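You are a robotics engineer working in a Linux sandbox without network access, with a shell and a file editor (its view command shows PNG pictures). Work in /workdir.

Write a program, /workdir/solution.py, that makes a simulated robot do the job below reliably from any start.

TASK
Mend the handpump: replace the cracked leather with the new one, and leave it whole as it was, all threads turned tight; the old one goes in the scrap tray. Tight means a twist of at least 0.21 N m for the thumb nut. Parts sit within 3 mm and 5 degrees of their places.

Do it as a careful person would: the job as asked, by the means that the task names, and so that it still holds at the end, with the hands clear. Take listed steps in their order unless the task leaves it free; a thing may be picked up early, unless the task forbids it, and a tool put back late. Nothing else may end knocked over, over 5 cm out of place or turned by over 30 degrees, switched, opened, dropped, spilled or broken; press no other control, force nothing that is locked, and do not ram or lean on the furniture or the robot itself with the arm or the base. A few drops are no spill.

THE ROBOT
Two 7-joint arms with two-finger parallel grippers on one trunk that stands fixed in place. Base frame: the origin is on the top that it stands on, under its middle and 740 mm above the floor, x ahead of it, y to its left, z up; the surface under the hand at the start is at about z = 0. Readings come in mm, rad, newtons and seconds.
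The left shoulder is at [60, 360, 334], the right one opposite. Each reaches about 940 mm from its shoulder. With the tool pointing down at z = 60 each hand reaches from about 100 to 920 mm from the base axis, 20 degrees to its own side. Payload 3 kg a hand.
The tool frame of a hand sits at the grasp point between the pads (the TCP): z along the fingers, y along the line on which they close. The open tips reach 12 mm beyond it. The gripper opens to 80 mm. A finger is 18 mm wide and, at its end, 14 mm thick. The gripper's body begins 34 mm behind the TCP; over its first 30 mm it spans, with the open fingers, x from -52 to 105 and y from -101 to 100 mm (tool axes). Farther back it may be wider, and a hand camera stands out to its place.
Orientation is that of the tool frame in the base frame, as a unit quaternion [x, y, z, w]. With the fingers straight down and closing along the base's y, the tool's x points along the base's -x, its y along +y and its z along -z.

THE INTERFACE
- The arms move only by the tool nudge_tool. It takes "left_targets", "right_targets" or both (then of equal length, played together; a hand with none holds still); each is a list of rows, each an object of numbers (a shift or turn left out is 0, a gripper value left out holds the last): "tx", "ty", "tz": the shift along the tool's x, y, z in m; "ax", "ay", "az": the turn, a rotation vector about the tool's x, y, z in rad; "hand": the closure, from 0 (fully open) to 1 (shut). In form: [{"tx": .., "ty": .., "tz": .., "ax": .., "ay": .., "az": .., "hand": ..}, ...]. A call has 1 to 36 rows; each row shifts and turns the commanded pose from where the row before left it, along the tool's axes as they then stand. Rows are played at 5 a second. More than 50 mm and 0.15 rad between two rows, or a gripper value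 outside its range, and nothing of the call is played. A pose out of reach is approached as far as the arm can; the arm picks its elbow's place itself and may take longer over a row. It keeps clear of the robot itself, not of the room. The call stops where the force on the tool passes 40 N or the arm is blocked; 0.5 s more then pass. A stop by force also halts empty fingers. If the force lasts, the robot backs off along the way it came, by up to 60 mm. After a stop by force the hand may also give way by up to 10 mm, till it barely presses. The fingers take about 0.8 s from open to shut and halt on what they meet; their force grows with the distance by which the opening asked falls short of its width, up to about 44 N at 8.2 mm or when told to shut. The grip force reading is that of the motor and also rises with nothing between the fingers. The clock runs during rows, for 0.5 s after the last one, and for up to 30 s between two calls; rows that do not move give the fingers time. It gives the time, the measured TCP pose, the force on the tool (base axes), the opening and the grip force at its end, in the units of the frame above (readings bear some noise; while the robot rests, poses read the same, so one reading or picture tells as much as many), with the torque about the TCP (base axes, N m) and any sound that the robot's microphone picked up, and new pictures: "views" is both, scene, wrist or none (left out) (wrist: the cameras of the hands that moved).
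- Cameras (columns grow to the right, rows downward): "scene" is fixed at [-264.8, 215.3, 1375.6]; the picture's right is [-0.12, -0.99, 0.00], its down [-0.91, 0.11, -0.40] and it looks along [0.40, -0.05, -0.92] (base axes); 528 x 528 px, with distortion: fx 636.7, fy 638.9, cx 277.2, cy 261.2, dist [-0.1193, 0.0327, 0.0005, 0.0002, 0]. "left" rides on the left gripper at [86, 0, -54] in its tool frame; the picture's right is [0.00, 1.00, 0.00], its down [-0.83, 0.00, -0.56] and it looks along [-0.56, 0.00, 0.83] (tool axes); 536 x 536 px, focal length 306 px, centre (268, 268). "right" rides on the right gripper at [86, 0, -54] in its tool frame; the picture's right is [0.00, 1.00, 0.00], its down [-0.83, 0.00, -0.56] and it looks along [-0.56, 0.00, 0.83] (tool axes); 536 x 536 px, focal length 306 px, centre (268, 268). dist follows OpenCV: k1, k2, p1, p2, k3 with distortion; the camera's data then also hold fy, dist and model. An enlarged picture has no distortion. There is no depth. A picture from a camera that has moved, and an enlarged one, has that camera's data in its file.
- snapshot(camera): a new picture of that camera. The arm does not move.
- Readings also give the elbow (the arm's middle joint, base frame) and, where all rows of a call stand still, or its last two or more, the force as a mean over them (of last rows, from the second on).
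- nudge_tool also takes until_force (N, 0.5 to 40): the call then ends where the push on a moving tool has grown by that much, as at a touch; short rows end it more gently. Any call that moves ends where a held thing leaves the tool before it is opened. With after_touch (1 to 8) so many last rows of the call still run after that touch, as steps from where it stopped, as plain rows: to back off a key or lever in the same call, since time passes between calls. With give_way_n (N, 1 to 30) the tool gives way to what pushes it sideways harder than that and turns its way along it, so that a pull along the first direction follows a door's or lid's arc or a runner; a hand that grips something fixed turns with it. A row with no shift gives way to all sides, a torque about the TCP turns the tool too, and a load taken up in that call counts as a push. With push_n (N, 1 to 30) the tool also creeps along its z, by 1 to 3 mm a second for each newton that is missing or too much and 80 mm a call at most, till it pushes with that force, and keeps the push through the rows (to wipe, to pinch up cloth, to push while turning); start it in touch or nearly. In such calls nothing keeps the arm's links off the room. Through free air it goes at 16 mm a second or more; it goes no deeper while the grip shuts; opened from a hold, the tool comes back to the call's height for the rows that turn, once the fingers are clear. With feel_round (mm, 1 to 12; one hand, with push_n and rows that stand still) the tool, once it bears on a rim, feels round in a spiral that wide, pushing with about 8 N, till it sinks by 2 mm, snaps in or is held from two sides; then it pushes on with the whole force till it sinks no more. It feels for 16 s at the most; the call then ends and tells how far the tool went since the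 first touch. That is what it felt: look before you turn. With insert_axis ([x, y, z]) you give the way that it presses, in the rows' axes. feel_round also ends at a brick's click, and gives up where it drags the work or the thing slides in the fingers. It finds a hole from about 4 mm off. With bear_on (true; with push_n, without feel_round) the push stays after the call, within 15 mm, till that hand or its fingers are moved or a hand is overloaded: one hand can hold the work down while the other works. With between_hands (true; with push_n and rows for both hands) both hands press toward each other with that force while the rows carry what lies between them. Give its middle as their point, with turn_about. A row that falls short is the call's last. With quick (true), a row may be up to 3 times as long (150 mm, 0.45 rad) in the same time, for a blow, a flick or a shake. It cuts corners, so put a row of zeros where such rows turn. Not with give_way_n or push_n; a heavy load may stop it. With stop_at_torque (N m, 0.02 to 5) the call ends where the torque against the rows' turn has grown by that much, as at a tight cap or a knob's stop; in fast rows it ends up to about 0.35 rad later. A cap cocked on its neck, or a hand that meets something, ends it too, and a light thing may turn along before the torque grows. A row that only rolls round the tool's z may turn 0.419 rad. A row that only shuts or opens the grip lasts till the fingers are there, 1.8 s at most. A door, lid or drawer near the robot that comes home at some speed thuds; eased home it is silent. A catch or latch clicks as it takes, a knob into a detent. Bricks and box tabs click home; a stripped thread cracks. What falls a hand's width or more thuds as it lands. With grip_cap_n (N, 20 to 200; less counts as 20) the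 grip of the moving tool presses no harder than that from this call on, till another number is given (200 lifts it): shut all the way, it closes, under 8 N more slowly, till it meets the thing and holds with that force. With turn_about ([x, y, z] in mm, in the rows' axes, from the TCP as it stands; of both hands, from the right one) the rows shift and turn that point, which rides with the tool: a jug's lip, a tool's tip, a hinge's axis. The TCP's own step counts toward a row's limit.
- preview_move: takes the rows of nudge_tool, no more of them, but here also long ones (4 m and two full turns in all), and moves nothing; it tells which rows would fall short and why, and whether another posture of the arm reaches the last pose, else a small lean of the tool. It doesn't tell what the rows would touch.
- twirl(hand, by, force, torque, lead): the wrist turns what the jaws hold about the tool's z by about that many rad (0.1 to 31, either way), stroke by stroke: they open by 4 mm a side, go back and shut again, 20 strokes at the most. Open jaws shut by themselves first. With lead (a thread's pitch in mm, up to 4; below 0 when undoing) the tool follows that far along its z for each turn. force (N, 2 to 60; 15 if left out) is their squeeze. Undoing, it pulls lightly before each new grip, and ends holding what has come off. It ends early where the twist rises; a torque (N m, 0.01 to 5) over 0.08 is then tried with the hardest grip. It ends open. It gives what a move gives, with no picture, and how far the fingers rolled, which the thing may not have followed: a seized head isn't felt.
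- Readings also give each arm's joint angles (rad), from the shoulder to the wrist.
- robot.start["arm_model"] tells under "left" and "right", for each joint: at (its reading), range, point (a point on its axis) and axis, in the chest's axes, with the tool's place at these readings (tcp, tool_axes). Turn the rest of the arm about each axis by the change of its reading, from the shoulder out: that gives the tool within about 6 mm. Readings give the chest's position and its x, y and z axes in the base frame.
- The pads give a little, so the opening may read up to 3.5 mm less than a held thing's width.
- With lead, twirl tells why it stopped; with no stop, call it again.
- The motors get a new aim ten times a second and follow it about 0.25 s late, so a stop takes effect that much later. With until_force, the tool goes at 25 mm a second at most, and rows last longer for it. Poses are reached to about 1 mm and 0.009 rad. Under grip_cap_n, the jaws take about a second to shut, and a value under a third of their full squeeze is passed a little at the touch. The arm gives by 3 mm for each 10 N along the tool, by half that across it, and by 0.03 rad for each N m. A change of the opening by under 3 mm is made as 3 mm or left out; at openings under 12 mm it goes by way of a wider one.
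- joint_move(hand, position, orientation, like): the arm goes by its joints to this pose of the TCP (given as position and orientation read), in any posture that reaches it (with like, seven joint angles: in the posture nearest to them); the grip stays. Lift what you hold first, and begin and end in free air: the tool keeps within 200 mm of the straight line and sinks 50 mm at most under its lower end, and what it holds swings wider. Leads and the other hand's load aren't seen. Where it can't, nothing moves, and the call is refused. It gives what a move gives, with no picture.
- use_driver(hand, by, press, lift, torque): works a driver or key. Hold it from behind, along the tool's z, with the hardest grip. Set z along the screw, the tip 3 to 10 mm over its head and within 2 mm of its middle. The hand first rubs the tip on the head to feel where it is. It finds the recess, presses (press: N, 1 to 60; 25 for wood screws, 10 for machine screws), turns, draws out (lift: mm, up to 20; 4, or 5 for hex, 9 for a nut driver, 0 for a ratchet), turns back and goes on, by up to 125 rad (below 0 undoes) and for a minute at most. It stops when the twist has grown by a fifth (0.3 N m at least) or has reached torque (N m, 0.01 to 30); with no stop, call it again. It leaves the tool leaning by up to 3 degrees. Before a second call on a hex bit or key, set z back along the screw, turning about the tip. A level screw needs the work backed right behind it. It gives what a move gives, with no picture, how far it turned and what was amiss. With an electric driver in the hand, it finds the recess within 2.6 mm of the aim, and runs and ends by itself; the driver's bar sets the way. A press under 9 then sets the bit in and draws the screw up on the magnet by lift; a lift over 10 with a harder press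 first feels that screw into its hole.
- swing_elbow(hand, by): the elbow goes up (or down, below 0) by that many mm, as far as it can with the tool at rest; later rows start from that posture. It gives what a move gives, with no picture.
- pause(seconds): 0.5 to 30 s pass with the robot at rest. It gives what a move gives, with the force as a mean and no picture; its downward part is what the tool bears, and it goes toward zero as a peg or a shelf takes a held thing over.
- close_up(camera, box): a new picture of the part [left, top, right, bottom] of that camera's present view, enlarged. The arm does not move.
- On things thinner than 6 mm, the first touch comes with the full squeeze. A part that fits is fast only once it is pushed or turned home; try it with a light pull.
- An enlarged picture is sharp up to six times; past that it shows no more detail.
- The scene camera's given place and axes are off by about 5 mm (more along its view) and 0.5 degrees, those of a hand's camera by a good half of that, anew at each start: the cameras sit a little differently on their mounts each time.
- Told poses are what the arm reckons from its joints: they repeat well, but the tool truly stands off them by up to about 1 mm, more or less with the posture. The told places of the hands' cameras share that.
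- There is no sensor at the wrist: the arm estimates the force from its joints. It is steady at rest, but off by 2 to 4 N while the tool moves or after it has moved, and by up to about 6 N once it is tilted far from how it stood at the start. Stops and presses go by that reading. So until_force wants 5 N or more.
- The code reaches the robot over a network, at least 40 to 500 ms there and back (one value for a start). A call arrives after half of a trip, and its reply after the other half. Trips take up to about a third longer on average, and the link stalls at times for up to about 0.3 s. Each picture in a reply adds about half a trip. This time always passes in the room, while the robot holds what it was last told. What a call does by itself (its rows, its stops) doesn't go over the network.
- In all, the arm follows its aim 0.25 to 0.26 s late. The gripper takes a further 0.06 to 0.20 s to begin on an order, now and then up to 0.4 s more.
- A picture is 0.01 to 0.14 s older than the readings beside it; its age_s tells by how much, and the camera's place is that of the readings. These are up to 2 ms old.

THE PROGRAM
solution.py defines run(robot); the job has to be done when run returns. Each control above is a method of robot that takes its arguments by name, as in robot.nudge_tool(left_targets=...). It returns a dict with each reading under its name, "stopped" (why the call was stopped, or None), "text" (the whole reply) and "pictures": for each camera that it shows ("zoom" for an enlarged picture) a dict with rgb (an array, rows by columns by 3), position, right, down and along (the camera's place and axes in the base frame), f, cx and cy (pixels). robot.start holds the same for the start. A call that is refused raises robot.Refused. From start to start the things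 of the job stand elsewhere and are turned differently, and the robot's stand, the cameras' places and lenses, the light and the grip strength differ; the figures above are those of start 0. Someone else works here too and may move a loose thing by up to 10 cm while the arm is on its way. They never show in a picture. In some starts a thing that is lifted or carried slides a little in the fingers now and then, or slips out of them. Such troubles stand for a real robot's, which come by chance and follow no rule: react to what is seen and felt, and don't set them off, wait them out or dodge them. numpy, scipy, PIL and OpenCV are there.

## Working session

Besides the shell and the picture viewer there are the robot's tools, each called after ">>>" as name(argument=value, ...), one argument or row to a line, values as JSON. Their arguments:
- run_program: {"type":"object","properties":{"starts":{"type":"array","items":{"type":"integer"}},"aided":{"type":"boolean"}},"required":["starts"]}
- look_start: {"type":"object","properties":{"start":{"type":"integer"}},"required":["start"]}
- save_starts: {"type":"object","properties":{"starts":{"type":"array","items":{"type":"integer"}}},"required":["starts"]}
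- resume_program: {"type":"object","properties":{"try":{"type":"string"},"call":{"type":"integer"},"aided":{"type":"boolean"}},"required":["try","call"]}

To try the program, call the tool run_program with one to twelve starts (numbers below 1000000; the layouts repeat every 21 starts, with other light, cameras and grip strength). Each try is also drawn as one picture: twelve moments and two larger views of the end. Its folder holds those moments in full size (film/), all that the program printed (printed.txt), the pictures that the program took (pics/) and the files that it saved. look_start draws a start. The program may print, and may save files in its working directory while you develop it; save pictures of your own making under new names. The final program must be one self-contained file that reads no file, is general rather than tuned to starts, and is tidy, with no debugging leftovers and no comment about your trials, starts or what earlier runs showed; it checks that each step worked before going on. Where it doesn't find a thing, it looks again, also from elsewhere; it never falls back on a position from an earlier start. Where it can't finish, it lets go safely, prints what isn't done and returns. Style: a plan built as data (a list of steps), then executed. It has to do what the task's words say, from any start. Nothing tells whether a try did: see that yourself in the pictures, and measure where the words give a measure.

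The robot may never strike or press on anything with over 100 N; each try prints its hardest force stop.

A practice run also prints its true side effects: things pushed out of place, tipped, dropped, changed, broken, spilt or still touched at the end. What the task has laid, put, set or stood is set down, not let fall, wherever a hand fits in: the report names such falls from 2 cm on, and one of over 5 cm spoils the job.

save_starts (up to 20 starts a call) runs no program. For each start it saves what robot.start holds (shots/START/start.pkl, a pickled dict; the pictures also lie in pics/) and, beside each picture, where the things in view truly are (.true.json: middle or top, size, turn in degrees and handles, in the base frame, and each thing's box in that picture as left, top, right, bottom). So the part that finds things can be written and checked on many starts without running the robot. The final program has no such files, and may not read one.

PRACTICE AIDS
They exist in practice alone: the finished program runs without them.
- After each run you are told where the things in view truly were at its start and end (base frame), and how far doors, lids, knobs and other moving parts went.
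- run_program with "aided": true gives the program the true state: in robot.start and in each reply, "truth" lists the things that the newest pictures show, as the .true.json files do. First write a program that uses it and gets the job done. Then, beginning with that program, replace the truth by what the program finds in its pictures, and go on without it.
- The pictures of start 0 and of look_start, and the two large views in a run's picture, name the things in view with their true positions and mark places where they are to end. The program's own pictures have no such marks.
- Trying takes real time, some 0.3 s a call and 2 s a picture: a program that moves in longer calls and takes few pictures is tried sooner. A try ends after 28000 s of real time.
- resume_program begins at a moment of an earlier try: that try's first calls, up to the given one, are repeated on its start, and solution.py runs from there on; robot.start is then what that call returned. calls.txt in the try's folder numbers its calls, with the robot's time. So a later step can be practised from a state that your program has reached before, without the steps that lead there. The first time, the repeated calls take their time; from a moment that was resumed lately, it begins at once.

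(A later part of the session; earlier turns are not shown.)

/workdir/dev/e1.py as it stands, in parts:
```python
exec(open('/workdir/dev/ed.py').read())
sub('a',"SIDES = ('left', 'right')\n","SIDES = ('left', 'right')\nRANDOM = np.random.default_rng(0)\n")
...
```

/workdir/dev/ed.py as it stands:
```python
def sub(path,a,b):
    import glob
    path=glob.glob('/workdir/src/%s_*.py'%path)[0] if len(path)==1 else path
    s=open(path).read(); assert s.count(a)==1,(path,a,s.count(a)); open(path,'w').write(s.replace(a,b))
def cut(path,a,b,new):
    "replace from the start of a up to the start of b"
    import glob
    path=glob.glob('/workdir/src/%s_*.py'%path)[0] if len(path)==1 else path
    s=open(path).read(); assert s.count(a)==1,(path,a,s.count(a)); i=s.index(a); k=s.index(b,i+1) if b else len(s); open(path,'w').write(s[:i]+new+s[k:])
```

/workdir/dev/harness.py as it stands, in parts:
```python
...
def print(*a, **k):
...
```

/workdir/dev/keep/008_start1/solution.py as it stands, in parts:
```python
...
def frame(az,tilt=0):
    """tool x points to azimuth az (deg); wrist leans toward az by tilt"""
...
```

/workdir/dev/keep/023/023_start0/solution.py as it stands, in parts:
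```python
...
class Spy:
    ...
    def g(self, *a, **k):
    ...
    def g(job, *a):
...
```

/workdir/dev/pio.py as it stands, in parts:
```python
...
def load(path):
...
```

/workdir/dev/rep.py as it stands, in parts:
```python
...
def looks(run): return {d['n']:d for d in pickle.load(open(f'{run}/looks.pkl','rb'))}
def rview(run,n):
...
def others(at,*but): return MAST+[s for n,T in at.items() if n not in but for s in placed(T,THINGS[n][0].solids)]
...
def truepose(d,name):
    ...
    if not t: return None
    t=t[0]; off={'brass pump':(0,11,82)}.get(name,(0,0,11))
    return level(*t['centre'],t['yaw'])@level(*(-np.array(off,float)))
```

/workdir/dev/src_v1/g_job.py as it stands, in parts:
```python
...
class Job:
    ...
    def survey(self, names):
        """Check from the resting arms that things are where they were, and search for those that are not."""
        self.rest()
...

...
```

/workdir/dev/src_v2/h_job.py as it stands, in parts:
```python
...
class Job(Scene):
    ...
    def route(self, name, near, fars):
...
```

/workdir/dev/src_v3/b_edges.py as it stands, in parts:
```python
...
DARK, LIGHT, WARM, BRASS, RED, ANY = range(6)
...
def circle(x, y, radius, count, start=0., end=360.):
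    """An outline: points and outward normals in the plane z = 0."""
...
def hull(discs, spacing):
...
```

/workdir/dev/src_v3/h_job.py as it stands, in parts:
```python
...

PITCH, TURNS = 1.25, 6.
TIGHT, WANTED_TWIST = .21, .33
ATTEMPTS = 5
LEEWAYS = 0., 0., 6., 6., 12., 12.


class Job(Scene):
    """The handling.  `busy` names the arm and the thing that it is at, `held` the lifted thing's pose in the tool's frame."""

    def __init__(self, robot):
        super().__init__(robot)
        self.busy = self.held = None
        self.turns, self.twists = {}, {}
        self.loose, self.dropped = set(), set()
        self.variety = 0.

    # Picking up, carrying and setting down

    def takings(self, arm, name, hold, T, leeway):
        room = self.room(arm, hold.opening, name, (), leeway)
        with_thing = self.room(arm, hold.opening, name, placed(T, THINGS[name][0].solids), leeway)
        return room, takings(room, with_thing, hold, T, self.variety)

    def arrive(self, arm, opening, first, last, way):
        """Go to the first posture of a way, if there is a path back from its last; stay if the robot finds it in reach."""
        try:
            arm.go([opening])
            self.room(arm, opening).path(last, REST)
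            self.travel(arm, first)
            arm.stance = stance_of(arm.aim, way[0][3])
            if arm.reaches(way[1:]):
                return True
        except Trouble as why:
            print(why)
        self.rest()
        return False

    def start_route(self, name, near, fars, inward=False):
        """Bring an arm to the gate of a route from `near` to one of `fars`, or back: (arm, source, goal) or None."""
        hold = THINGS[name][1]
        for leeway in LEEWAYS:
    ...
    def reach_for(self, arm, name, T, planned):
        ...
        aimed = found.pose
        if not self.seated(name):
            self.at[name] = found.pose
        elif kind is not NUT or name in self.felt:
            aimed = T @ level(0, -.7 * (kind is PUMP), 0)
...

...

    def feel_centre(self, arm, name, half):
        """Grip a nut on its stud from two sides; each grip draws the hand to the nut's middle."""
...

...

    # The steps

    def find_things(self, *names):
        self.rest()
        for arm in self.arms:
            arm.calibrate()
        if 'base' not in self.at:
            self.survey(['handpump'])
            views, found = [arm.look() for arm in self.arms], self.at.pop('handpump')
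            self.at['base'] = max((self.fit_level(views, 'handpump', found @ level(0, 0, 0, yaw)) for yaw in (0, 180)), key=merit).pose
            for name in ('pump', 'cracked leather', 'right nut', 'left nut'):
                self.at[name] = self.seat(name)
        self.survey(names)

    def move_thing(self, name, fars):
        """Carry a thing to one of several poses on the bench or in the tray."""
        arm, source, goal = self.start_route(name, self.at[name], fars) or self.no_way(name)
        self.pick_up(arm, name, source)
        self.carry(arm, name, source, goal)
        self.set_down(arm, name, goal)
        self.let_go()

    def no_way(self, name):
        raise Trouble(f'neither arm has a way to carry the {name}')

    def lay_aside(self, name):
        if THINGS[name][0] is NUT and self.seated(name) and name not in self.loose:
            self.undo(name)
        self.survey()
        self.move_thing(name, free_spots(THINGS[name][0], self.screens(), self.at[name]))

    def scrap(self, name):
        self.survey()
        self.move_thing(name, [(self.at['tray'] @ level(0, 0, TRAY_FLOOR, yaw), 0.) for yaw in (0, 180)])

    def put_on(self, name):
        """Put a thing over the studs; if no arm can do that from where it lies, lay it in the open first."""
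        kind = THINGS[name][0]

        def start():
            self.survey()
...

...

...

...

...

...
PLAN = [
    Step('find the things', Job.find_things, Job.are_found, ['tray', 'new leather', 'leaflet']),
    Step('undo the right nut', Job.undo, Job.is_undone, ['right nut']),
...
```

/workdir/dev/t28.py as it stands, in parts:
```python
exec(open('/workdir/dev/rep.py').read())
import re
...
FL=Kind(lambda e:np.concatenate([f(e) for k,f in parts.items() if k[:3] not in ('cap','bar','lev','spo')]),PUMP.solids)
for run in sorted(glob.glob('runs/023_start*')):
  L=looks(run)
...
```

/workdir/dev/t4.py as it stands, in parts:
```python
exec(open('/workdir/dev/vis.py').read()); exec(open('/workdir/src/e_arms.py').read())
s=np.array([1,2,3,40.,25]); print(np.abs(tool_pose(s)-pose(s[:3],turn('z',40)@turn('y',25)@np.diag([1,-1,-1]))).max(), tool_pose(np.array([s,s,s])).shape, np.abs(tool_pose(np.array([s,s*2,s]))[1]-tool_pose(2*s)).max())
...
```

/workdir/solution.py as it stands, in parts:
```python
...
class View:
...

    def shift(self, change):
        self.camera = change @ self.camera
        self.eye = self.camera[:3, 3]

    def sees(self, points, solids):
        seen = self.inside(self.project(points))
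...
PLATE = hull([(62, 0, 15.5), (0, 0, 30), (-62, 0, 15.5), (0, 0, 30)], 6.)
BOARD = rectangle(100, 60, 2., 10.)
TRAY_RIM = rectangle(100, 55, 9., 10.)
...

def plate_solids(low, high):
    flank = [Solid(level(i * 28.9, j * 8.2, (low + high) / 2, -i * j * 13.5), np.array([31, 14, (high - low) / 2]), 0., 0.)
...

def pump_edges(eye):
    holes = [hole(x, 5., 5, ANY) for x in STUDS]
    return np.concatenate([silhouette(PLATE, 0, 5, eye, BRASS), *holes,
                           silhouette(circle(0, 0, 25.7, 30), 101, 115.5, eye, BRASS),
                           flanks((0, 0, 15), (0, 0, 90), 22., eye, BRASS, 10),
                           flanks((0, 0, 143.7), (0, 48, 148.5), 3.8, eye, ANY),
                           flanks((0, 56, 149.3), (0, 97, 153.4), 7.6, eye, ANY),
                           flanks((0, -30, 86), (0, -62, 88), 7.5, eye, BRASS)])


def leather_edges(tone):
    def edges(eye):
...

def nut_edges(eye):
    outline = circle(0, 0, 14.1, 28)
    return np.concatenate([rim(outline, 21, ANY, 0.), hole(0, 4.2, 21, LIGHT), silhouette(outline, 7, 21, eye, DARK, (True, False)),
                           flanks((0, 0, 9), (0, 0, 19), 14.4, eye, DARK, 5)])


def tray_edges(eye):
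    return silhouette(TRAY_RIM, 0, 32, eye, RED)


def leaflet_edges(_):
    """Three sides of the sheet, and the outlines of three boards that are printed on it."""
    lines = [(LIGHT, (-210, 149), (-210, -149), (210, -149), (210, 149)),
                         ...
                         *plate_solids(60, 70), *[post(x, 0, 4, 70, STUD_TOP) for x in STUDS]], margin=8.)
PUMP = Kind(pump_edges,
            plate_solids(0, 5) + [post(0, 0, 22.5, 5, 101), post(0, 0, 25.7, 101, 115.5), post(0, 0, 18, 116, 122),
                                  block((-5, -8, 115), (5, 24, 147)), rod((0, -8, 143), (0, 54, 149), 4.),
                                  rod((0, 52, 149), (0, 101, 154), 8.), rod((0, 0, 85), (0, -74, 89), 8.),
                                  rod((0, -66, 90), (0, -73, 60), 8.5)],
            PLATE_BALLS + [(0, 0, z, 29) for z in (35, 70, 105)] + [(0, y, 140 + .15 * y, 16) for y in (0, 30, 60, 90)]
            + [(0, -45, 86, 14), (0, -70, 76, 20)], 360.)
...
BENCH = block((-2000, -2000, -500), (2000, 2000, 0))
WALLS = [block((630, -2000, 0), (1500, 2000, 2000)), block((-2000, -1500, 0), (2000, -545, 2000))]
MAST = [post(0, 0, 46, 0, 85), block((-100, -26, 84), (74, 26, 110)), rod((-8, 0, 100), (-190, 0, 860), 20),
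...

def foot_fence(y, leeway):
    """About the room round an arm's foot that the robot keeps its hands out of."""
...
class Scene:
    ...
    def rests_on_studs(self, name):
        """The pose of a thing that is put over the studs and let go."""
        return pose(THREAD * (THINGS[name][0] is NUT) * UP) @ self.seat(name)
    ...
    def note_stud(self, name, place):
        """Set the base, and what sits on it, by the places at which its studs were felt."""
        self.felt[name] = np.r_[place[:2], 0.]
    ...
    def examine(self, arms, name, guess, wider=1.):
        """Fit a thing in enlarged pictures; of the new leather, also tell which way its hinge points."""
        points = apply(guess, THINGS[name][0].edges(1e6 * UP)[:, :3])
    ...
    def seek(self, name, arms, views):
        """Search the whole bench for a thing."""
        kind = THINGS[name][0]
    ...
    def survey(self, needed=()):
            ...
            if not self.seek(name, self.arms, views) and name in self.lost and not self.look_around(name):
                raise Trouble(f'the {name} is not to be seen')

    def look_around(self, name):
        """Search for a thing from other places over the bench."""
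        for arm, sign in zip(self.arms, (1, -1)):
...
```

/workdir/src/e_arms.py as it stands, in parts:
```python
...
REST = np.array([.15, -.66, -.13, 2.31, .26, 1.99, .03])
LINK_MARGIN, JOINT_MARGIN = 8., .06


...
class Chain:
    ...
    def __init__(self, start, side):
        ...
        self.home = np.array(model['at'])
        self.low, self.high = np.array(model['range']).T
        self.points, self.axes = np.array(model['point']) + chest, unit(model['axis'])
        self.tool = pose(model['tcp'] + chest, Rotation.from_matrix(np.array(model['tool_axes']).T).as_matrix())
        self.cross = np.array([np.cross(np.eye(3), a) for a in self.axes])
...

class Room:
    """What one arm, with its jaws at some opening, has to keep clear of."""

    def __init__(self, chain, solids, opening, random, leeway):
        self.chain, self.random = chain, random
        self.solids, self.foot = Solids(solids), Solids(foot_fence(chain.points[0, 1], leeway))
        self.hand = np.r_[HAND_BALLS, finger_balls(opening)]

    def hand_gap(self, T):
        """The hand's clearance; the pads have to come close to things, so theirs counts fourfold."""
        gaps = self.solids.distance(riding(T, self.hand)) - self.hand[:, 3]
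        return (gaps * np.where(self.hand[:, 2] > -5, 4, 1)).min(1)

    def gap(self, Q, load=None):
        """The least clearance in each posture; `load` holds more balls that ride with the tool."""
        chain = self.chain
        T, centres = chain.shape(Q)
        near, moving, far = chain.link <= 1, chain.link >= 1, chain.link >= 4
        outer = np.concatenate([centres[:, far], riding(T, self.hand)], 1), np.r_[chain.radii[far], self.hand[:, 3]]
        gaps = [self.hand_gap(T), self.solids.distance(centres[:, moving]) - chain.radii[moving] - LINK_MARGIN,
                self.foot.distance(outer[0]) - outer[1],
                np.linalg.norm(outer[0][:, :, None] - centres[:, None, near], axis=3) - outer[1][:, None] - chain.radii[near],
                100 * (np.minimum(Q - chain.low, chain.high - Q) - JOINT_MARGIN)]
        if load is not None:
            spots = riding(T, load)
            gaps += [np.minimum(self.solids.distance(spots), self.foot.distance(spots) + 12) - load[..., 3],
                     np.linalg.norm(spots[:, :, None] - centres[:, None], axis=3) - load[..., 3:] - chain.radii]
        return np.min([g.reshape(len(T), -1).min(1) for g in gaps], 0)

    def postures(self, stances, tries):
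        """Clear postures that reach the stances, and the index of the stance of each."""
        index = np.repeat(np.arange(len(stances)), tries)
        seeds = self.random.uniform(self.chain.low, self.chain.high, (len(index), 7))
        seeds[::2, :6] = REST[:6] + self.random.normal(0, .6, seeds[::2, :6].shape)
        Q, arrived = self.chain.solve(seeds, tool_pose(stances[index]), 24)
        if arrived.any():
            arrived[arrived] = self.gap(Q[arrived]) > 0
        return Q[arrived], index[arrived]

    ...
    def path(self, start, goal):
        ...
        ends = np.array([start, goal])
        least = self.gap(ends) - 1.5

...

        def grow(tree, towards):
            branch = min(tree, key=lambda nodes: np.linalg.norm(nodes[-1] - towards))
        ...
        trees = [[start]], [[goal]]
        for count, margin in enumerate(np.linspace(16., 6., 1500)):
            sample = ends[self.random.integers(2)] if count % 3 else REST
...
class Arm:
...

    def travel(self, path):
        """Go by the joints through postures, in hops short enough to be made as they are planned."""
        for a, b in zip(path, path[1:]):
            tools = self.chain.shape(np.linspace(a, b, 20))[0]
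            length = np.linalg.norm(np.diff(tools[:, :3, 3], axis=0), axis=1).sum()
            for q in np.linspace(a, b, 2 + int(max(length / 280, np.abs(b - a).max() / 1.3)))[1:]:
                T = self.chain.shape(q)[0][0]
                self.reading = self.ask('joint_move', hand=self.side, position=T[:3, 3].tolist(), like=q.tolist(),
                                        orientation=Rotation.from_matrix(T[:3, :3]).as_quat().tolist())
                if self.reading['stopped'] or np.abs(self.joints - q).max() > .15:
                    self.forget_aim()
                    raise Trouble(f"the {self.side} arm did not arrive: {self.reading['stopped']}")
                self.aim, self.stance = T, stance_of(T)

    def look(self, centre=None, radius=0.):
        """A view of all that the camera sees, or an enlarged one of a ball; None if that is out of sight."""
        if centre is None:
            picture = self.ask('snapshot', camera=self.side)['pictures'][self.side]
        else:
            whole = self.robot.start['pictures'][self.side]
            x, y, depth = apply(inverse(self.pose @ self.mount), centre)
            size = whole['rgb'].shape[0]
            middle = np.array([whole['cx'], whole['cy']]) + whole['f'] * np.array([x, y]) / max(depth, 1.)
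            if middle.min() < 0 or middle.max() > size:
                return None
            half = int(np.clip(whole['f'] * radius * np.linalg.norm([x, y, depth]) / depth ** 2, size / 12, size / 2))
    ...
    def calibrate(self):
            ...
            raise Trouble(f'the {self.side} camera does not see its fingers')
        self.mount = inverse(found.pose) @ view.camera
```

View /workdir/dev/v.jpg

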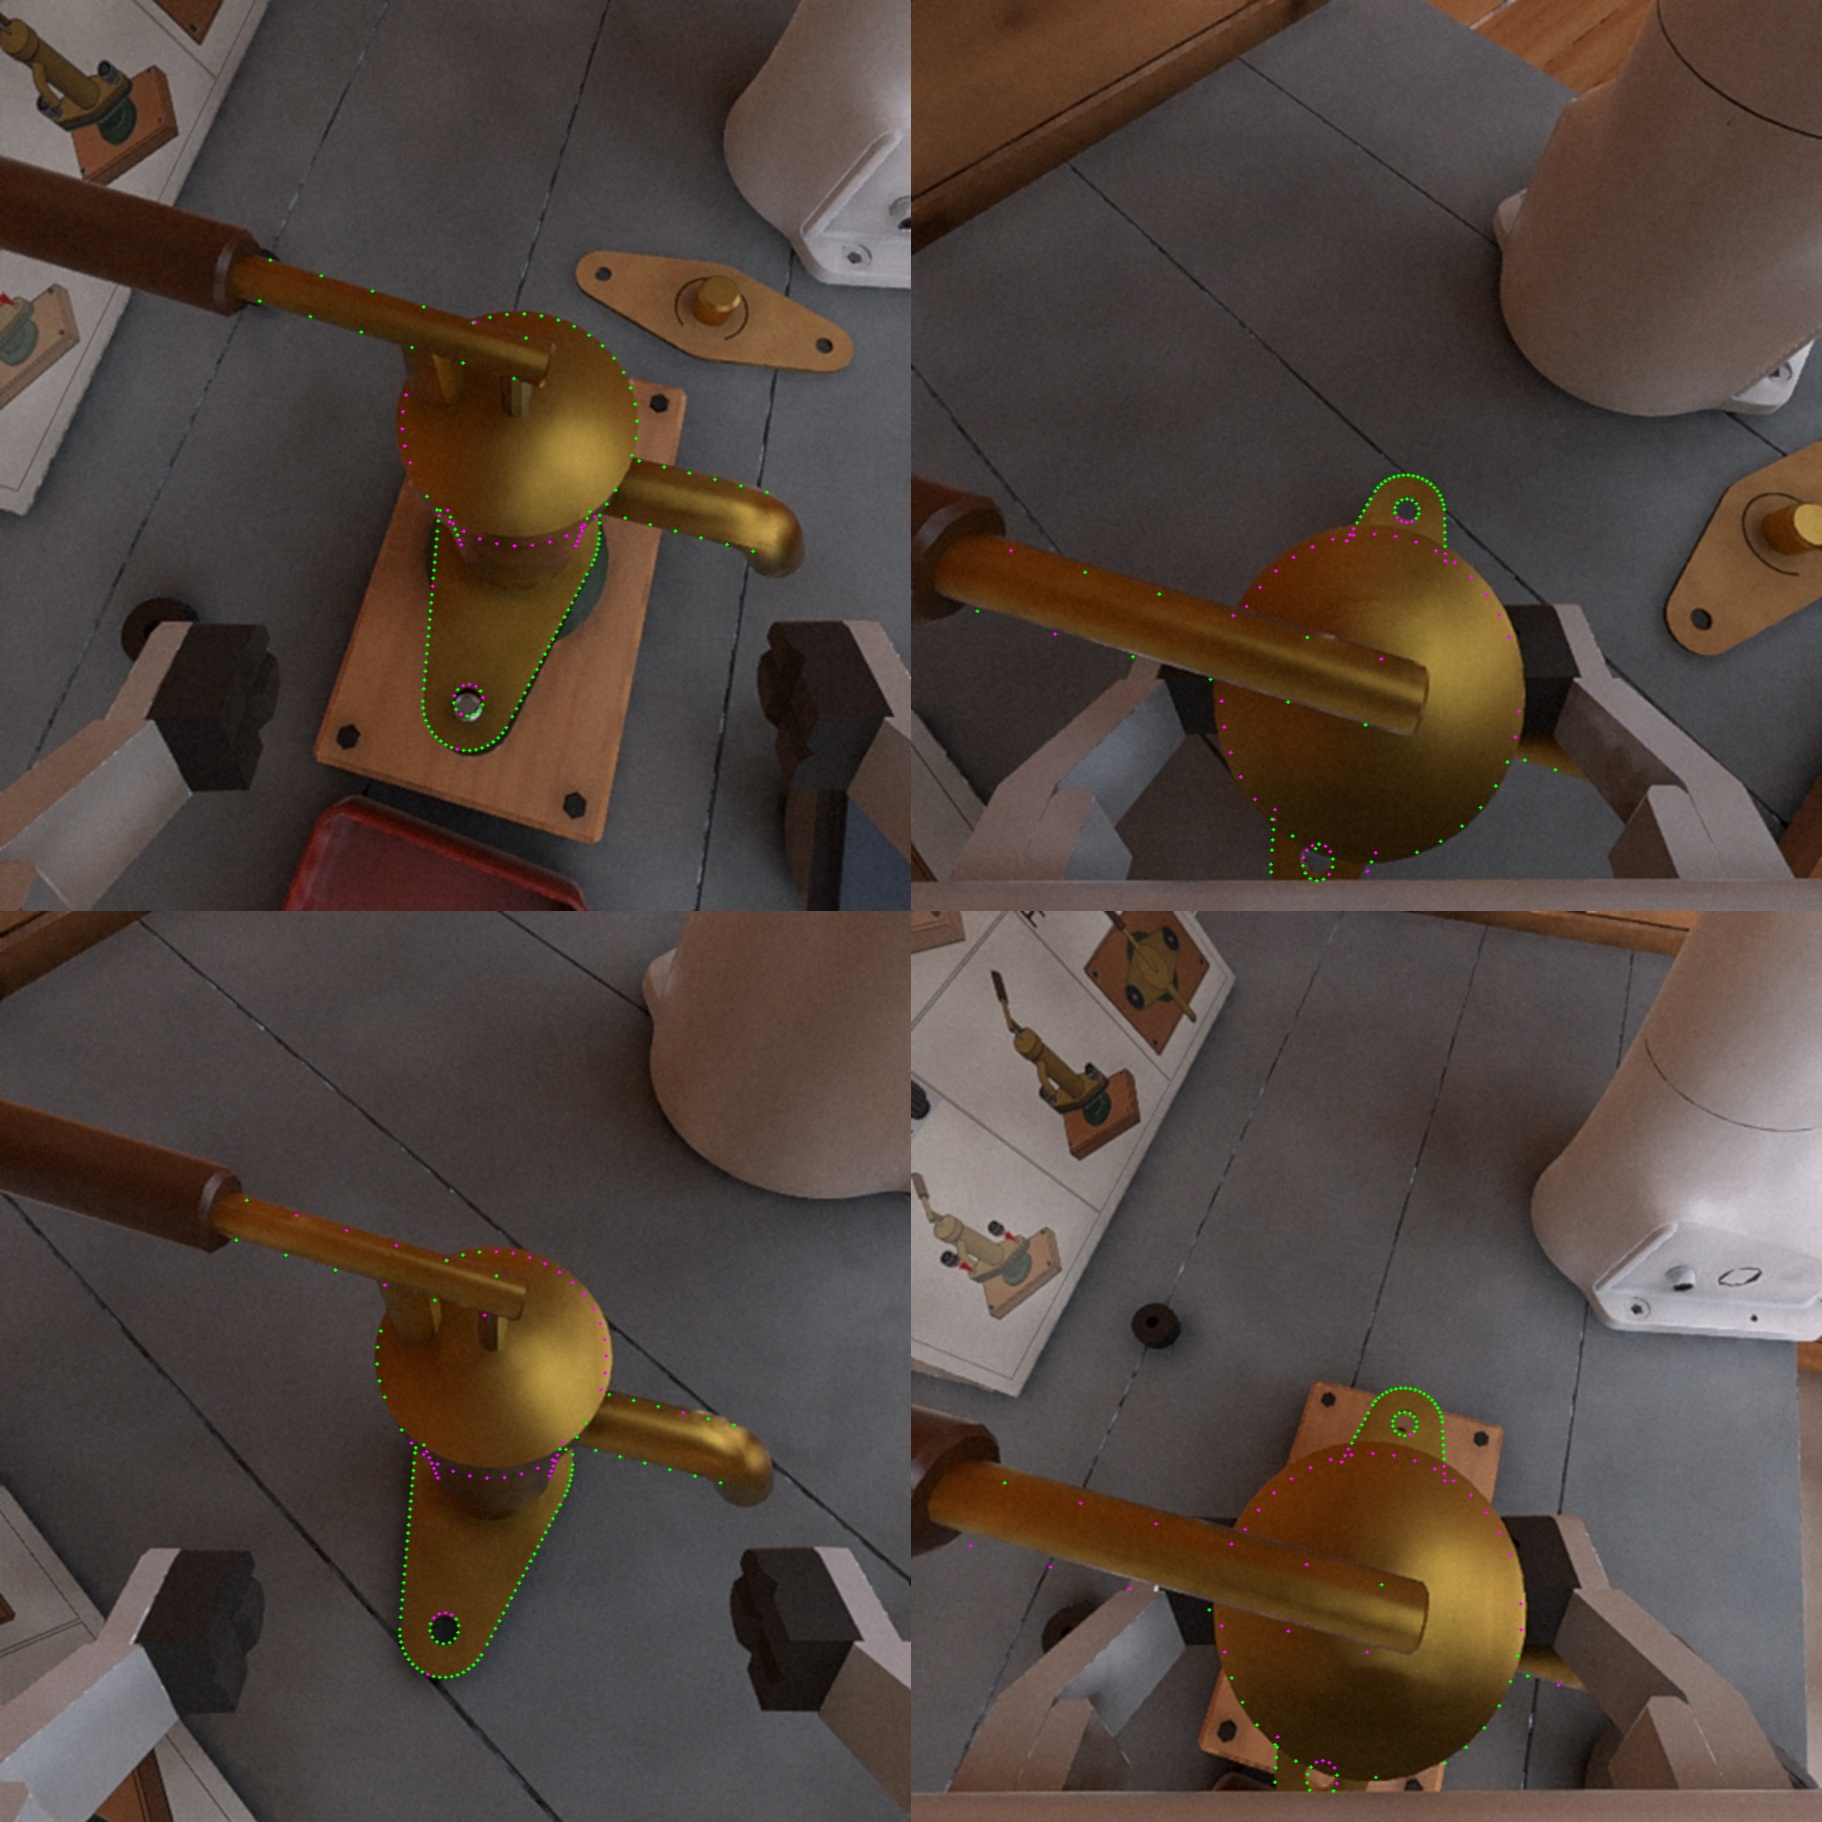

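```bash
cd /workdir && cat > dev/t29.py <<'E'
exec(open('/workdir/dev/rep.py').read())
V=[]
for run in sorted(glob.glob('runs/023_start*')):
  L=looks(run); c=0
  for n,d in L.items():
    T=truepose(d,'brass pump')
    if T is None: continue
    t=[t for t in d['truth'] if t['name']=='brass pump'][0]; dist=np.linalg.norm(d['pose'][:3,3]-apply(T,109*UP))
    if t['tilt'] or dist>90 or c>4: continue
    c+=1
    if dist<25: T[2,3]=d['pose'][2,3]-109
    V.append([rview(run,n),T,others(d['at'],'pump')])
print(len(V),t['size'])
p=dict(ex=62.,er=15.3,mr=30.,th=5.,hr=4.5,cr=26.,c0=103.,c1=117.5,br=22.,lz=143.7,ls=4.8,lr=3.8,sz=86.,ss=2.,sr=7.5)
def K(p):
    PL=hull([(p['ex'], 0, p['er']), (0, 0, p['mr']), (-p['ex'], 0, p['er']), (0, 0, p['mr'])], 4.)
    return Kind(lambda eye:np.concatenate([silhouette(PL, 0, p['th'], eye, BRASS), *[hole(x, p['hr'], p['th'], ANY) for x in STUDS],
                           silhouette(circle(0, 0, p['cr'], 30), p['c0'], p['c1'], eye, BRASS),
                           flanks((0, 0, 15), (0, 0, 90), p['br'], eye, BRASS, 10),
                           flanks((0, 0, p['lz']), (0, 48, p['lz']+p['ls']), p['lr'], eye, ANY),
                           flanks((0, -30, p['sz']), (0, -62, p['sz']+p['ss']), p['sr'], eye, BRASS)]),[s for s in PUMP.solids]+[post(0,0,26,103,117.5)])
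for it in range(4):
    A=[];b=[];keys=list(p); sh=[]
    for item in V:
        v,T,o=item; f=fit([v],K(p),T,(2,2,0,0,0,1) if it==0 else [0]*6,(2,2,.4,.3,.3,1),o); sh.append(f.share)
        if it==0: item[1]=level(*f.pose[:2,3],T[2,3],yaw_of(f.pose))
        T=f.pose; eye=apply(inverse(T),v.eye); r0=K(p).edges(eye)
        seen=v.sees(apply(T,r0[:,:3]+2.5*r0[:,6:9]),placed(T,K(p).solids)+o); pr=Probe(v,K(p),T,o); m,mv,w=pr.misses(T,.7)
        uv,_,ac=[x[0] for x in pr.lines(T[None])]; J=[]
        for k in keys:
            r=K({**p,k:p[k]+.01}).edges(eye)
            J.append(((v.project(apply(T,r[seen,:3]))-uv)*ac).sum(1)/.01 if r.shape==r0.shape else 0*m)
        J=np.array(J).T; J[np.abs(J)>30]=0; W=np.sqrt(w)[:,None]; M=mv[:,[0,1,5]]*W; Pj=np.eye(len(m))-M@np.linalg.pinv(M)
        A.append(Pj@(J*W)); b.append(Pj@(m*W[:,0]))
    A=np.concatenate(A); b=np.concatenate(b); x=np.linalg.solve(A.T@A+np.eye(len(keys))*2,A.T@b)
    p={k:p[k]+dx for k,dx in zip(keys,x)}; print('%.3f'%np.mean(sh),' '.join('%s %.2f'%kv for kv in p.items()))
E
OMP_NUM_THREADS=1 python3 dev/t29.py
```

```text
40 [155.0, 180.0, 164.0]
0.833 ex 61.96 er 15.13 mr 30.21 th 5.03 hr 4.43 cr 26.13 c0 104.69 c1 117.04 br 22.01 lz 144.14 ls 4.74 lr 3.85 sz 87.31 ss 1.41 sr 7.60
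0.859 ex 61.85 er 15.09 mr 30.28 th 5.09 hr 4.40 cr 26.25 c0 105.68 c1 116.58 br 22.05 lz 144.45 ls 4.76 lr 3.87 sz 87.91 ss 1.32 sr 7.61
0.860 ex 61.78 er 15.07 mr 30.28 th 5.17 hr 4.39 cr 26.26 c0 105.77 c1 116.56 br 22.08 lz 144.74 ls 4.68 lr 3.88 sz 88.25 ss 1.27 sr 7.60
0.859 ex 61.74 er 15.05 mr 30.28 th 5.23 hr 4.40 cr 26.24 c0 105.47 c1 116.63 br 22.12 lz 144.98 ls 4.57 lr 3.89 sz 88.44 ss 1.29 sr 7.58
```

```bash
cd /workdir && cat > dev/e2.py <<'E'
exec(open('/workdir/dev/ed.py').read())
# ---- things
sub('d',"BOARD = rectangle","FLANGE = hull([(61.9, 0, 15.1), (0, 0, 30.2), (-61.9, 0, 15.1), (0, 0, 30.2)], 4.5)\nBOARD = rectangle")
sub('d','''def plate_solids(low, high):''','''def squashed(leather, width):
    """A leather as it looks in jaws that close along y: all of it narrows as much as its knob."""
    scale = np.array([1, min(1., width / 21.1), 1])

    def edges(eye):
        rows = leather.edges(eye / scale)
        return edge_rows(rows[:, :3] * scale, rows[:, 3:6], rows[:, 6:9], ANY)
    return Kind(edges, leather.solids[-1:])


def lying(tilt):
    """The pose of a nut that is tipped over by an angle, with its head over the origin."""
    axes = turn('y', tilt)
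    return pose((-14 * axes[0, 2], 0, -(np.array([(8.3, 0, 0), (14, 0, 7), (14, 0, 21)]) @ axes[2]).min()), axes)


def footing(T):
    """The level pose under a nut that lies at T."""
    return T @ inverse(lying(tilt_of(T)))


def plate_solids(low, high):''')
cut('d','def pump_edges(eye):','def leather_edges(','''def pump_edges(eye):
    holes = [hole(x, 4.4, 5, ANY) for x in STUDS]
    return np.concatenate([silhouette(FLANGE, 0, 5.1, eye, BRASS), *holes,
                           silhouette(circle(0, 0, 26.2, 24), 105.5, 116.6, eye, BRASS),
                           flanks((0, 0, 15), (0, 0, 90), 22.1, eye, BRASS, 10),
                           flanks((0, 0, 145), (0, 48, 149.6), 3.9, eye, ANY),
                           flanks((0, 56, 150.3), (0, 97, 154.3), 7.6, eye, ANY),
                           flanks((0, -30, 88.4), (0, -62, 89.7), 7.6, eye, BRASS)])


''')
cut('d','def nut_edges(eye):','def tray_edges(','''def nut_edges(eye):
    head, collar = circle(0, 0, 14.1, 28), circle(0, 0, 8.3, 18)
    rows = [silhouette(head, 7, 21, eye, DARK), flanks((0, 0, 9), (0, 0, 19), 14.4, eye, DARK, 5),
            silhouette(collar, 0, 7, eye, ANY, (True, False)), flanks((0, 0, 1.5), (0, 0, 5.5), 8.3, eye, ANY, 3)]
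    if not 0 < eye[2] < 21:
        (points, normals), z = (head, 21) if eye[2] > 0 else (collar, 0)
        near = ((eye - points) * normals).sum(1) > 0
        rows += [rim((points[near], normals[near]), z, ANY, 0.), hole(0, 4.2, z, ANY)]
    return np.concatenate(rows)


''')
cut('d','PUMP = Kind(pump_edges,','            PLATE_BALLS + [','''PUMP = Kind(pump_edges,
            plate_solids(0, 5) + [post(0, 0, 22.5, 5, 105), post(0, 0, 26.3, 104, 117), post(0, 0, 18, 117, 124),
                                  block((-5, -8, 115), (5, 24, 148)), rod((0, -8, 144), (0, 54, 150), 4.),
                                  rod((0, 52, 150), (0, 101, 155), 8.), rod((0, 0, 89), (0, -74, 90), 8.),
                                  rod((0, -66, 90), (0, -73, 60), 8.5)],
''')
sub('d',"WALLS = [block((630,","WALLS = [block((595,")
sub('d','''def foot_fence(y, leeway):''','''def mast_fence(leeway):
    """About the room round the mast that the robot keeps its elbows out of."""
    return [rod((-56, 0, 300), (-190, 0, 860), 45. - 2 * leeway)]


def foot_fence(y, leeway):''')
# ---- arms
sub('e',"LINK_MARGIN, JOINT_MARGIN = 8., .06\n","LINK_MARGIN, JOINT_MARGIN, FARTHEST_BACK = 8., .06, -1.35\n")
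sub('e',"        self.low, self.high = np.array(model['range']).T\n","        self.low, self.high = np.array(model['range']).T\n        self.low[1] = max(self.low[1], FARTHEST_BACK)\n")
cut('e','class Room:','    def postures(','''class Room:
    """What one arm, with its jaws at some opening, has to keep clear of."""

    def __init__(self, chain, solids, opening, leeway):
        self.chain = chain
        self.solids, self.foot = Solids(solids), Solids(foot_fence(chain.points[0, 1], leeway))
        self.hand = np.r_[HAND_BALLS, finger_balls(opening)]
        self.pads = self.hand[:, 2] > -5

    def hand_gaps(self, T):
        gaps = self.solids.distance(riding(T, self.hand)) - self.hand[:, 3]
        return np.c_[gaps[:, self.pads].min(1), gaps[:, ~self.pads].min(1)]

    def hand_fits(self, stances):
        return self.hand_gaps(tool_pose(stances)).min(1) > 0

    def gaps(self, Q, load=None):
        """Per posture, the clearances of pads, hand, links, own foot, own body, each joint and the load's balls."""
        chain = self.chain
        T, centres = chain.shape(Q)
        near, moving, far = chain.link <= 1, chain.link >= 1, chain.link >= 4
        outer = np.concatenate([centres[:, far], riding(T, self.hand)], 1), np.r_[chain.radii[far], self.hand[:, 3]]
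        gaps = [*self.hand_gaps(T).T, self.solids.distance(centres[:, moving]) - chain.radii[moving] - LINK_MARGIN,
                self.foot.distance(outer[0]) - outer[1],
                np.linalg.norm(outer[0][:, :, None] - centres[:, None, near], axis=3) - outer[1][:, None] - chain.radii[near],
                *(100 * (np.minimum(Q - chain.low, chain.high - Q) - JOINT_MARGIN)).T]
        if load is not None:
            spots = riding(T, load)
            gaps += [np.minimum(self.solids.distance(spots), self.foot.distance(spots) + 12) - load[..., 3],
                     np.linalg.norm(spots[:, :, None] - centres[:, None], axis=3) - load[..., 3:] - chain.radii]
        return np.array([g.reshape(len(T), -1).min(1) for g in gaps]).T

    def gap(self, Q, load=None):
        """The least clearance in each posture; the pads have to come close to things, so theirs counts fourfold."""
        gaps = self.gaps(Q, load)
        return np.minimum(4 * gaps[:, 0], gaps[:, 1:].min(1))

''')
s=open('/workdir/src/e_arms.py').read().replace('self.random.','RANDOM.'); open('/workdir/src/e_arms.py','w').write(s)
cut('e','        least = self.gap(ends) - 1.5','        def grow(','''        least, wanted = self.gaps(ends) - 1.5, np.array([1, 1, 1.3, .7, .7] + 7 * [.8])

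        def clear(a, b):
            Q = np.linspace(a, b, 2 + int(np.abs(b - a).max() / .02))
            away = np.abs(Q[:, None] - ends).max(2, keepdims=True)
            return (self.gaps(Q) >= np.minimum((least + 2 * margin * wanted * away).min(1), margin * wanted)).all()

''')
sub('e',"np.linspace(16., 6., 1500)","np.linspace(32., 8., 1200)")
cut('e','    def travel(self, path):','    def look(','''    def travel(self, path):
        """Go by the joints through postures, in hops short enough to be made as they are planned.

        Tells whether the tool arrived; the robot may decline a hop, or end it in a posture of its own.
        """
        planned = path[0]
        for a, b in zip(path, path[1:]):
            tools = self.chain.shape(np.linspace(a, b, 20))[0]
            length = np.linalg.norm(np.diff(tools[:, :3, 3], axis=0), axis=1).sum()
            for q in np.linspace(a, b, 2 + int(max(length / 280, np.abs(b - a).max() / 1.3)))[1:]:
                if np.abs(self.joints - planned).max() > .12:
                    return False
                T, planned = self.chain.shape(q)[0][0], q
                try:
                    self.reading = self.ask('joint_move', hand=self.side, position=T[:3, 3].tolist(), like=q.tolist(),
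                                            orientation=Rotation.from_matrix(T[:3, :3]).as_quat().tolist())
                except Trouble:
                    return False
                self.aim, self.stance = T, stance_of(T)
                if self.reading['stopped']:
                    self.forget_aim()
                    raise Trouble(f"the {self.side} arm stopped: {self.reading['stopped']}")
        return True

''')
sub('e','''        self.mount = inverse(found.pose) @ view.camera
''','''        self.mount = inverse(found.pose) @ view.camera

    def true_camera(self, seen, true):
        """Turn the camera about the TCP, so that it sees a far point where that truly is."""
        seen, true = apply(inverse(self.pose), [seen, true])
        self.mount = pose(axes=Rotation.align_vectors([true], [seen])[0].as_matrix()) @ self.mount
''')
sub('c','''    def shift(self, change):
        self.camera = change @ self.camera
        self.eye = self.camera[:3, 3]

''','')
E
python3 dev/e2.py && cat > src/f_routes.py <<'E'


# ------------------------------------------------------------------------------------------ routes

# How a thing is held: the TCP's height over its bottom, the least and greatest width there, the
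# jaws' opening on the way in, their force, the lift that frees it from the studs, the height that
# the hand keeps over it while it comes near, and its grips (azimuth, lean, half a stroke, cost).
# The hand is too wide to stand upright beside the barrel, so it leans away from the pump at a nut.
# A gripped leather narrows, so its holes fit the studs only if the jaws close gently and across it.
Hold = namedtuple('Hold', 'height widths opening force rise headroom grips')
NUT_HOLD = Hold(17.5, (18., 31.), 40., 200., 16., 0.,
                [(a, lean, 0, cost) for a in range(0, 360, 10) for lean, cost in ((25, 0), (-45, 1.5), (45, 2))])
NUT_TURNING = NUT_HOLD._replace(rise=11., grips=[(a + 180 * (lean < 0), lean, half, 150 / half + abs(a) / 200 + cost)
                                                 for lean, cost in ((25, 0), (38, .8), (-50, 1.2))
                                                 for a in range(-60, 61, 6) for half in (50, 45, 40, 34, 27, 21, 16)])
LEATHER_LEANS = 0, -12, 10, 16, 22, -25, -38
LEATHER_HOLD = Hold(19.2, (16., 25.), 44., 20., 42., 0.,
                    [(a, lean, 0, abs(lean) / 25) for a in range(0, 360, 10) for lean in LEATHER_LEANS])
LEATHER_ON_STUDS = LEATHER_HOLD._replace(grips=[(side + a, lean, 0, (a / 12) ** 2 + abs(lean) / 25)
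                                                for side in (0, 180) for a in range(-20, 21, 5) for lean in LEATHER_LEANS])
PUMP_HOLD = Hold(112., (47., 57.), 76., 200., 42., 40.,
                 [(a, lean, 0, cost) for a in range(0, 360, 15) for lean, cost in ((-55, 0), (-48, .2), (-65, 2), (55, 3))])

THINGS = {'handpump': (HANDPUMP, None), 'base': (BASE, None), 'tray': (TRAY, None), 'leaflet': (LEAFLET, None),
          'pump': (PUMP, PUMP_HOLD), 'right nut': (NUT, NUT_HOLD), 'left nut': (NUT, NUT_HOLD),
          'cracked leather': (OLD_LEATHER, LEATHER_HOLD), 'new leather': (NEW_LEATHER, LEATHER_HOLD)}
SEATS = {'pump': level(0, 0, PUMP_SEAT), 'right nut': level(STUDS[1], 0, NUT_SEAT), 'left nut': level(STUDS[0], 0, NUT_SEAT, 180),
         'cracked leather': level(0, 0, LEATHER_SEAT), 'new leather': level(0, 0, LEATHER_SEAT)}
GATE, ASKEW = 70., 4.

Grip = namedtuple('Grip', 'pose stance half cost')
Taking = namedtuple('Taking', 'cost grip first last')
# One end of a route: the thing's pose there, the arm's posture at the gate, and the hand's stances:
# at the gate with open jaws, gripping, with the thing lifted clear, and at carrying height.
End = namedtuple('End', 'pose posture gate grip lifted over')
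Route = namedtuple('Route', 'cost arm near far')


def gate_of(s, hold):
    """The stance from which the hand comes in to a grip."""
    return raised(backed(s, GATE), hold.headroom)


def grips_on(kind, hold, T):
    """The grips on a thing at T.  If it lies askew, the jaws close along the line about which it is tipped."""
    tilt, slope = tilt_of(T), np.degrees(np.arctan2(T[1, 2], T[0, 2]))
    if tilt < ASKEW:
        return [Grip(T, stance(T[:3, 3] + hold.height * UP, yaw_of(T) + a, lean), *rest) for a, lean, *rest in hold.grips]
    if kind is not NUT:
        places = [(T, apply(T, hold.height * UP), slope + a, 0.) for a in (0, 180)]
    elif tilt > 170:
        feet = [footing(T) @ level(0, 0, 0, yaw) for yaw in range(0, 360, 20)]
        places = [(F @ lying(tilt), apply(F, hold.height * UP), yaw_of(F) + a, 0.) for F in feet for a in (0, 180)]
    else:
        places = [(T, apply(footing(T), hold.height * UP), slope + a, 0.) for a in (0, 180)]
        places += [(T, apply(footing(T), (-3.5, 0, 16)), slope + a, 2.) for a in (90, 270) if tilt > 80]
    return [Grip(pose_, stance(place, azimuth, lean), 0, cost) for pose_, place, azimuth, cost in places
            for lean in (-50, -38, -25, -12, 0, 12, 25)]


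def stance_for(T, held, azimuth):
    """The stance that brings a thing to T if it has the pose `held` in the tool's frame."""
    s = stance_of(T @ inverse(held), azimuth)
    return shifted(s, T[:3, 3] - (tool_pose(s) @ held)[:3, 3])


def tightness(gap):
    return np.maximum(0, 1 - gap / 14) ** 2


def awkwardness(Q):
    return .1 * np.linalg.norm((Q - REST)[:, :6], axis=1)


def takings(room, room_with_thing, hold, grips, variety):
    """The ways to make one of the grips, turn the thing and lift it, the cheapest first."""
    ways = np.array([[gate_of(s, hold), backed(s, GATE - 15), s, swung(s, -half), swung(s, half),
                      *[raised(swung(s, k * half), hold.rise) for k in (1, -1, 0)]] for _, s, half, _ in grips])
    costs = np.array([grip.cost for grip in grips]) + variety * RANDOM.random(len(grips))
    fitting = np.flatnonzero(np.all([room_with_thing.hand_fits(ways[:, k]) for k in range(5)], 0))
    if not len(fitting):
        return []
    first, index = room_with_thing.postures(ways[fitting, 0], int(np.clip(1500 / len(fitting), 10, 60)))
    last, gap = room_with_thing.follow(first, ways[fitting[index], :5])
    first, last, index, gap = (a[gap > 0] for a in (first, last, fitting[index], gap))
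    last, lift_gap = room.follow(last, ways[index, 4:])
    costs = costs[index] + tightness(np.minimum(gap, lift_gap)) + awkwardness(first)
    return [Taking(costs[i], grips[index[i]], first[i], last[i]) for i in np.argsort(costs) if lift_gap[i] > 0]


def draft_route(name, taking, far):
    """The stances of a carry from a taking to the pose `far`, and their cost; None if the grip does not suit."""
    kind, hold = THINGS[name]
    a = taking.grip.stance
    held = inverse(tool_pose(a)) @ taking.grip.pose
    b = stance_for(far, held, a[3])
    if abs((far @ inverse(held))[2, 1]) > .14 or abs(b[4]) > 66:
        return None
    b[3] -= 360 * np.sign(b[3] - a[3]) * (RANDOM.random() < .2)
    lifted, extra = raised(a, hold.rise), RANDOM.choice([0, 0, 35, 70, 130])
    leave = shifted(lifted, extra * UP + (kind is NUT) * (35 * np.sign(a[4]) * heading(a[3]) + 15 * UP))
    arrive = raised(b, RANDOM.choice([45, 75, max(45, leave[2] - b[2])]))
    balls = np.array(kind.balls, float)
    return (taking.cost + abs(b[3] - a[3]) / 200 + (extra + arrive[2] - b[2]) / 200 + .3 * RANDOM.random(),
            [gate_of(a, hold), a, lifted, leave, arrive, b, backed(b, GATE), gate_of(b, hold)],
            np.c_[apply(held, balls[:, :3]), balls[:, 3]])


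def best_route(arm, room, taken, name, fars):
    """The cheapest of a sample of routes from one of the takings to one of `fars` (pose, cost)."""
    drafts = []
    for _ in range(2000 if taken and fars else 0):
        taking = taken[int(len(taken) * RANDOM.random() ** 2.5)]
        far, far_cost = fars[int(len(fars) * RANDOM.random() ** 2)]
        draft = draft_route(name, taking, far)
        if draft:
            drafts.append((draft[0] + far_cost, *draft[1:], taking.first, taking.last, taking.grip.pose, far))
    drafts.sort(key=lambda draft: draft[0])
    for batch in filter(None, (drafts[:150], drafts[150:400], drafts[400:800], drafts[800:1400], drafts[1400:])):
        costs, ways, loads, firsts, Q, nears, poses = (np.array(part) for part in zip(*batch))
        live = np.flatnonzero(np.all([room.hand_fits(ways[:, k]) for k in range(3, 8)], 0))
        gaps = np.full(len(batch), 50.)
        for legs, loaded in ((slice(2, 4), False), (slice(3, 5), True), (slice(4, 8), False)):
            Q[live], gap = room.follow(Q[live], ways[live, legs], loads[live] if loaded else None)
            gaps[live], live = np.minimum(gaps[live], gap), live[gap > 0]
        if len(live):
            costs += tightness(gaps) + awkwardness(Q)
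            i = live[costs[live].argmin()]
            way = ways[i]
            return Route(costs[i], arm, End(nears[i], firsts[i], *way[:4]),
                         End(poses[i], Q[i], way[7], way[5], raised(way[5], 33), way[4]))
    return None


def free_spots(kind, solids, origin):
    """Poses (with costs, the cheapest first) in which a thing can stand on the bench."""
    poses = np.array([level(x, y, 0, yaw) for x in range(90, 421, 30) for y in range(-420, 451, 30) for yaw in range(0, 360, 30)])
    balls = np.array(kind.balls + [(0, 0, 110, 30)], float)
    free = (Solids(solids).distance(riding(poses, balls)) - balls[:, 3]).min(1)
    wanted = 55 if kind is NUT else 80
    cost = np.linalg.norm(poses[:, :2, 3] - origin[:2, 3], axis=1) / 250 + np.maximum(wanted - free, 0) / 20
    return [(poses[i], cost[i]) for i in np.argsort(cost) if free[i] > 15][:1500]
E
cat > src/g_scene.py <<'E'


# ---------------------------------------------------------------------------------- what is where

FOUND, SURE = .55, .7
NUT_LIES = [(0., 0.), (180., 0.)] + [(tilt, yaw) for tilt in (51., 90.) for yaw in range(0, 360, 45)]


def best(fits, guess=None):
    return max(fits, key=lambda found: found.evidence, default=Fit(guess, 0, 0))


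def settled(solids, poses, points):
    """The poses let down from the height of the studs till one of the points meets the bench or a solid."""
    spots = riding(poses, np.array(points, float))
    corner = spots[..., :2].min((0, 1))
    cells = np.rint((spots[..., :2] - corner) / 4).astype(int)
    grid = corner + 4 * np.moveaxis(np.indices(cells.max((0, 1)) + 1), 0, -1)
    tops = np.max([z * (solids.distance(np.insert(grid, 2, z, axis=2)) < 1.6) for z in np.arange(4., 100., 4.)], 0)
    poses = poses.copy()
    poses[:, 2, 3] += (tops[cells[..., 0], cells[..., 1]] - spots[..., 2]).max(1)
    return poses


class Scene:
    """The arms and the things: `at` holds their poses, `lost` those that have to be searched for,
    `dropped` those that fell or toppled, and `felt` the places at which the studs were felt."""

    def __init__(self, robot):
        self.arms = [Arm(robot, side) for side in SIDES]
        self.at, self.felt = {}, {}
        self.lost, self.dropped = set(), set()

    def seat(self, name):
        return self.at['base'] @ SEATS[name]

    def rests_on_studs(self, name):
        """The pose of a thing that is put over the studs and let go."""
        return pose(THREAD * (THINGS[name][0] is NUT) * UP) @ self.seat(name)

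    def on_studs(self, name, T):
        off = inverse(self.seat(name)) @ T
        return np.linalg.norm(off[:2, 3]) < 6 and -3 < off[2, 3] < THREAD + 3 and tilt_of(T) < ASKEW

    def seated(self, name):
        return name in SEATS and name in self.at and name not in self.lost and self.on_studs(name, self.at[name])

    def note_stud(self, name, place):
        """Set the base, and what sits on it, by the places at which its studs were felt."""
        self.felt[name] = np.r_[place[:2], 0.]
        if len(self.felt) == 2:
            line = self.felt['right nut'] - self.felt['left nut']
            change = level(*sum(self.felt.values()) / 2, np.degrees(np.arctan2(line[1], line[0]))) @ inverse(self.at['base'])
        else:
            change = pose((self.felt[name] - self.seat(name)[:3, 3]) * [1, 1, 0])
        for part in [part for part in self.at if self.seated(part)] + ['base']:
            self.at[part] = change @ self.at[part]

    def solids(self, *but):
        return MAST + [s for name, T in self.at.items() if name not in but for s in placed(T, THINGS[name][0].solids)]

    def screens(self, *but):
        return self.solids(*but) + [s for arm in self.arms for s in foot_solids(arm.chain.points[0, 1])]

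    # Going about

    def room(self, arm, opening, but=None, more=(), leeway=0.):
        other = self.arms[arm is self.arms[0]]
        robot = [*mast_fence(leeway), *foot_fence(other.chain.points[0, 1], leeway),
                 *placed(np.eye(4), other.chain.solids(other.joints), 13. - leeway / 2)]
        leaflet = (placed(self.at['leaflet'], LEAFLET.solids, 14. - leeway / 2) if 'leaflet' in self.at
                   else [block((140, -2000, 0), (2000, 2000, 275))])
        return Room(arm.chain, [BENCH, *WALLS, *robot, *leaflet, *more, *self.solids(but, 'leaflet')], opening, leeway)

    def travel(self, arm, posture):
        """Take an arm to a posture; where the robot goes otherwise than planned, plan anew by way of a freer one."""
        room = self.room(arm, arm.width)
        for attempt in range(6):
            before = arm.joints
            if arm.travel(room.path(before, posture)):
                return
            if attempt or np.abs(arm.joints - before).max() < .01:
                near = arm.joints + RANDOM.normal(0, .25, (200, 7))
                arm.travel(room.path(arm.joints, near[np.minimum(room.gaps(near), 60).prod(1, where=room.gaps(near) > 0).argmax()]))
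        raise Trouble(f'the {arm.side} arm does not get there')

    def rest(self):
        for arm in sorted(self.arms, key=lambda arm: arm.pose[2, 3]):
            if max(apart(arm.pose, arm.chain.shape(REST)[0][0])) > 4:
                self.travel(arm, REST)

    # Seeing

    def fit_standing(self, views, name, guess, wider=1.):
        """A thing's pose at the height and tilt of the guess, by the view that shows it best."""
        kind, foot = THINGS[name][0], level(*guess[:3, 3])
        spin = 0. if kind is NUT and abs(guess[2, 2]) > .99 else 25. if kind is NUT else 5. * wider
        pivot = inverse(guess) @ foot
        fits = [fit([view], about(kind, pivot), foot, (6 * wider, 6 * wider, 0, 0, 0, spin), (5, 5, .01, .01, .01, .01 + spin),
                    self.screens(name)) for view in views]
        good = [found for found in fits if found.evidence > 0] or [best(fits, foot)]
        return Fit(best(good).pose @ inverse(pivot), sum(f.found for f in good), sum(f.missed for f in good))

    def fit_thing(self, views, name, guess, wider=1.):
        """Refine a thing's pose.  What has fallen may lie askew, and a nut in any of its stable ways."""
        kind = THINGS[name][0]
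        if kind is NUT and name in self.dropped and not self.on_studs(name, guess):
            return best(self.fit_standing(views, name, footing(guess) @ level(0, 0, 0, yaw) @ lying(tilt), wider)
                        for tilt, yaw in NUT_LIES)
        if kind is NUT or tilt_of(guess) < ASKEW:
            return self.fit_standing(views, name, guess, wider)
        return fit(views, kind, guess, wider * np.array([6, 6, 6, 10, 6, 6]), (6, 6, 6, 10, 6, 6), self.screens(name))

    def examine(self, arms, name, guess, wider=1.):
        """Fit a thing in enlarged pictures; of the new leather, also tell which way its hinge points."""
        points = apply(guess, THINGS[name][0].edges(1e6 * UP)[:, :3])
        centre = (points.min(0) + points.max(0)) / 2
        radius = np.linalg.norm(points - centre, axis=1).max() + 16 * wider
        views = list(filter(None, (arm.look(centre, radius) for arm in arms)))
        found = self.fit_thing(views, name, guess, wider)
        if name == 'new leather' and sum(hinge_side(view, found.pose) for view in views) < -.05:
            return found._replace(pose=found.pose @ level(0, 0, 0, 180))
        return found

    def fallen_poses(self, name, views):
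        """The likeliest poses of a fallen thing that lies on or against something near where it fell."""
        kind, above = THINGS[name][0], level(*self.at[name][:2, 3], 30)
        changes = RANDOM.uniform(-1, 1, (60000, 6)) * [130, 130, 0, 0, 0, 90 * (kind is not NUT)]
        tilts = RANDOM.normal(0, 1, (60000, 6)) * [0, 0, 0, 24, 14, 0] * (kind is not NUT)
        poses = nudged(above, changes) @ nudged(np.eye(4), tilts.clip(-50, 50))
        poses = settled(Solids(self.screens(name)), poses, [(0, 0, 0)] if kind is NUT else PLATE[0][::3])
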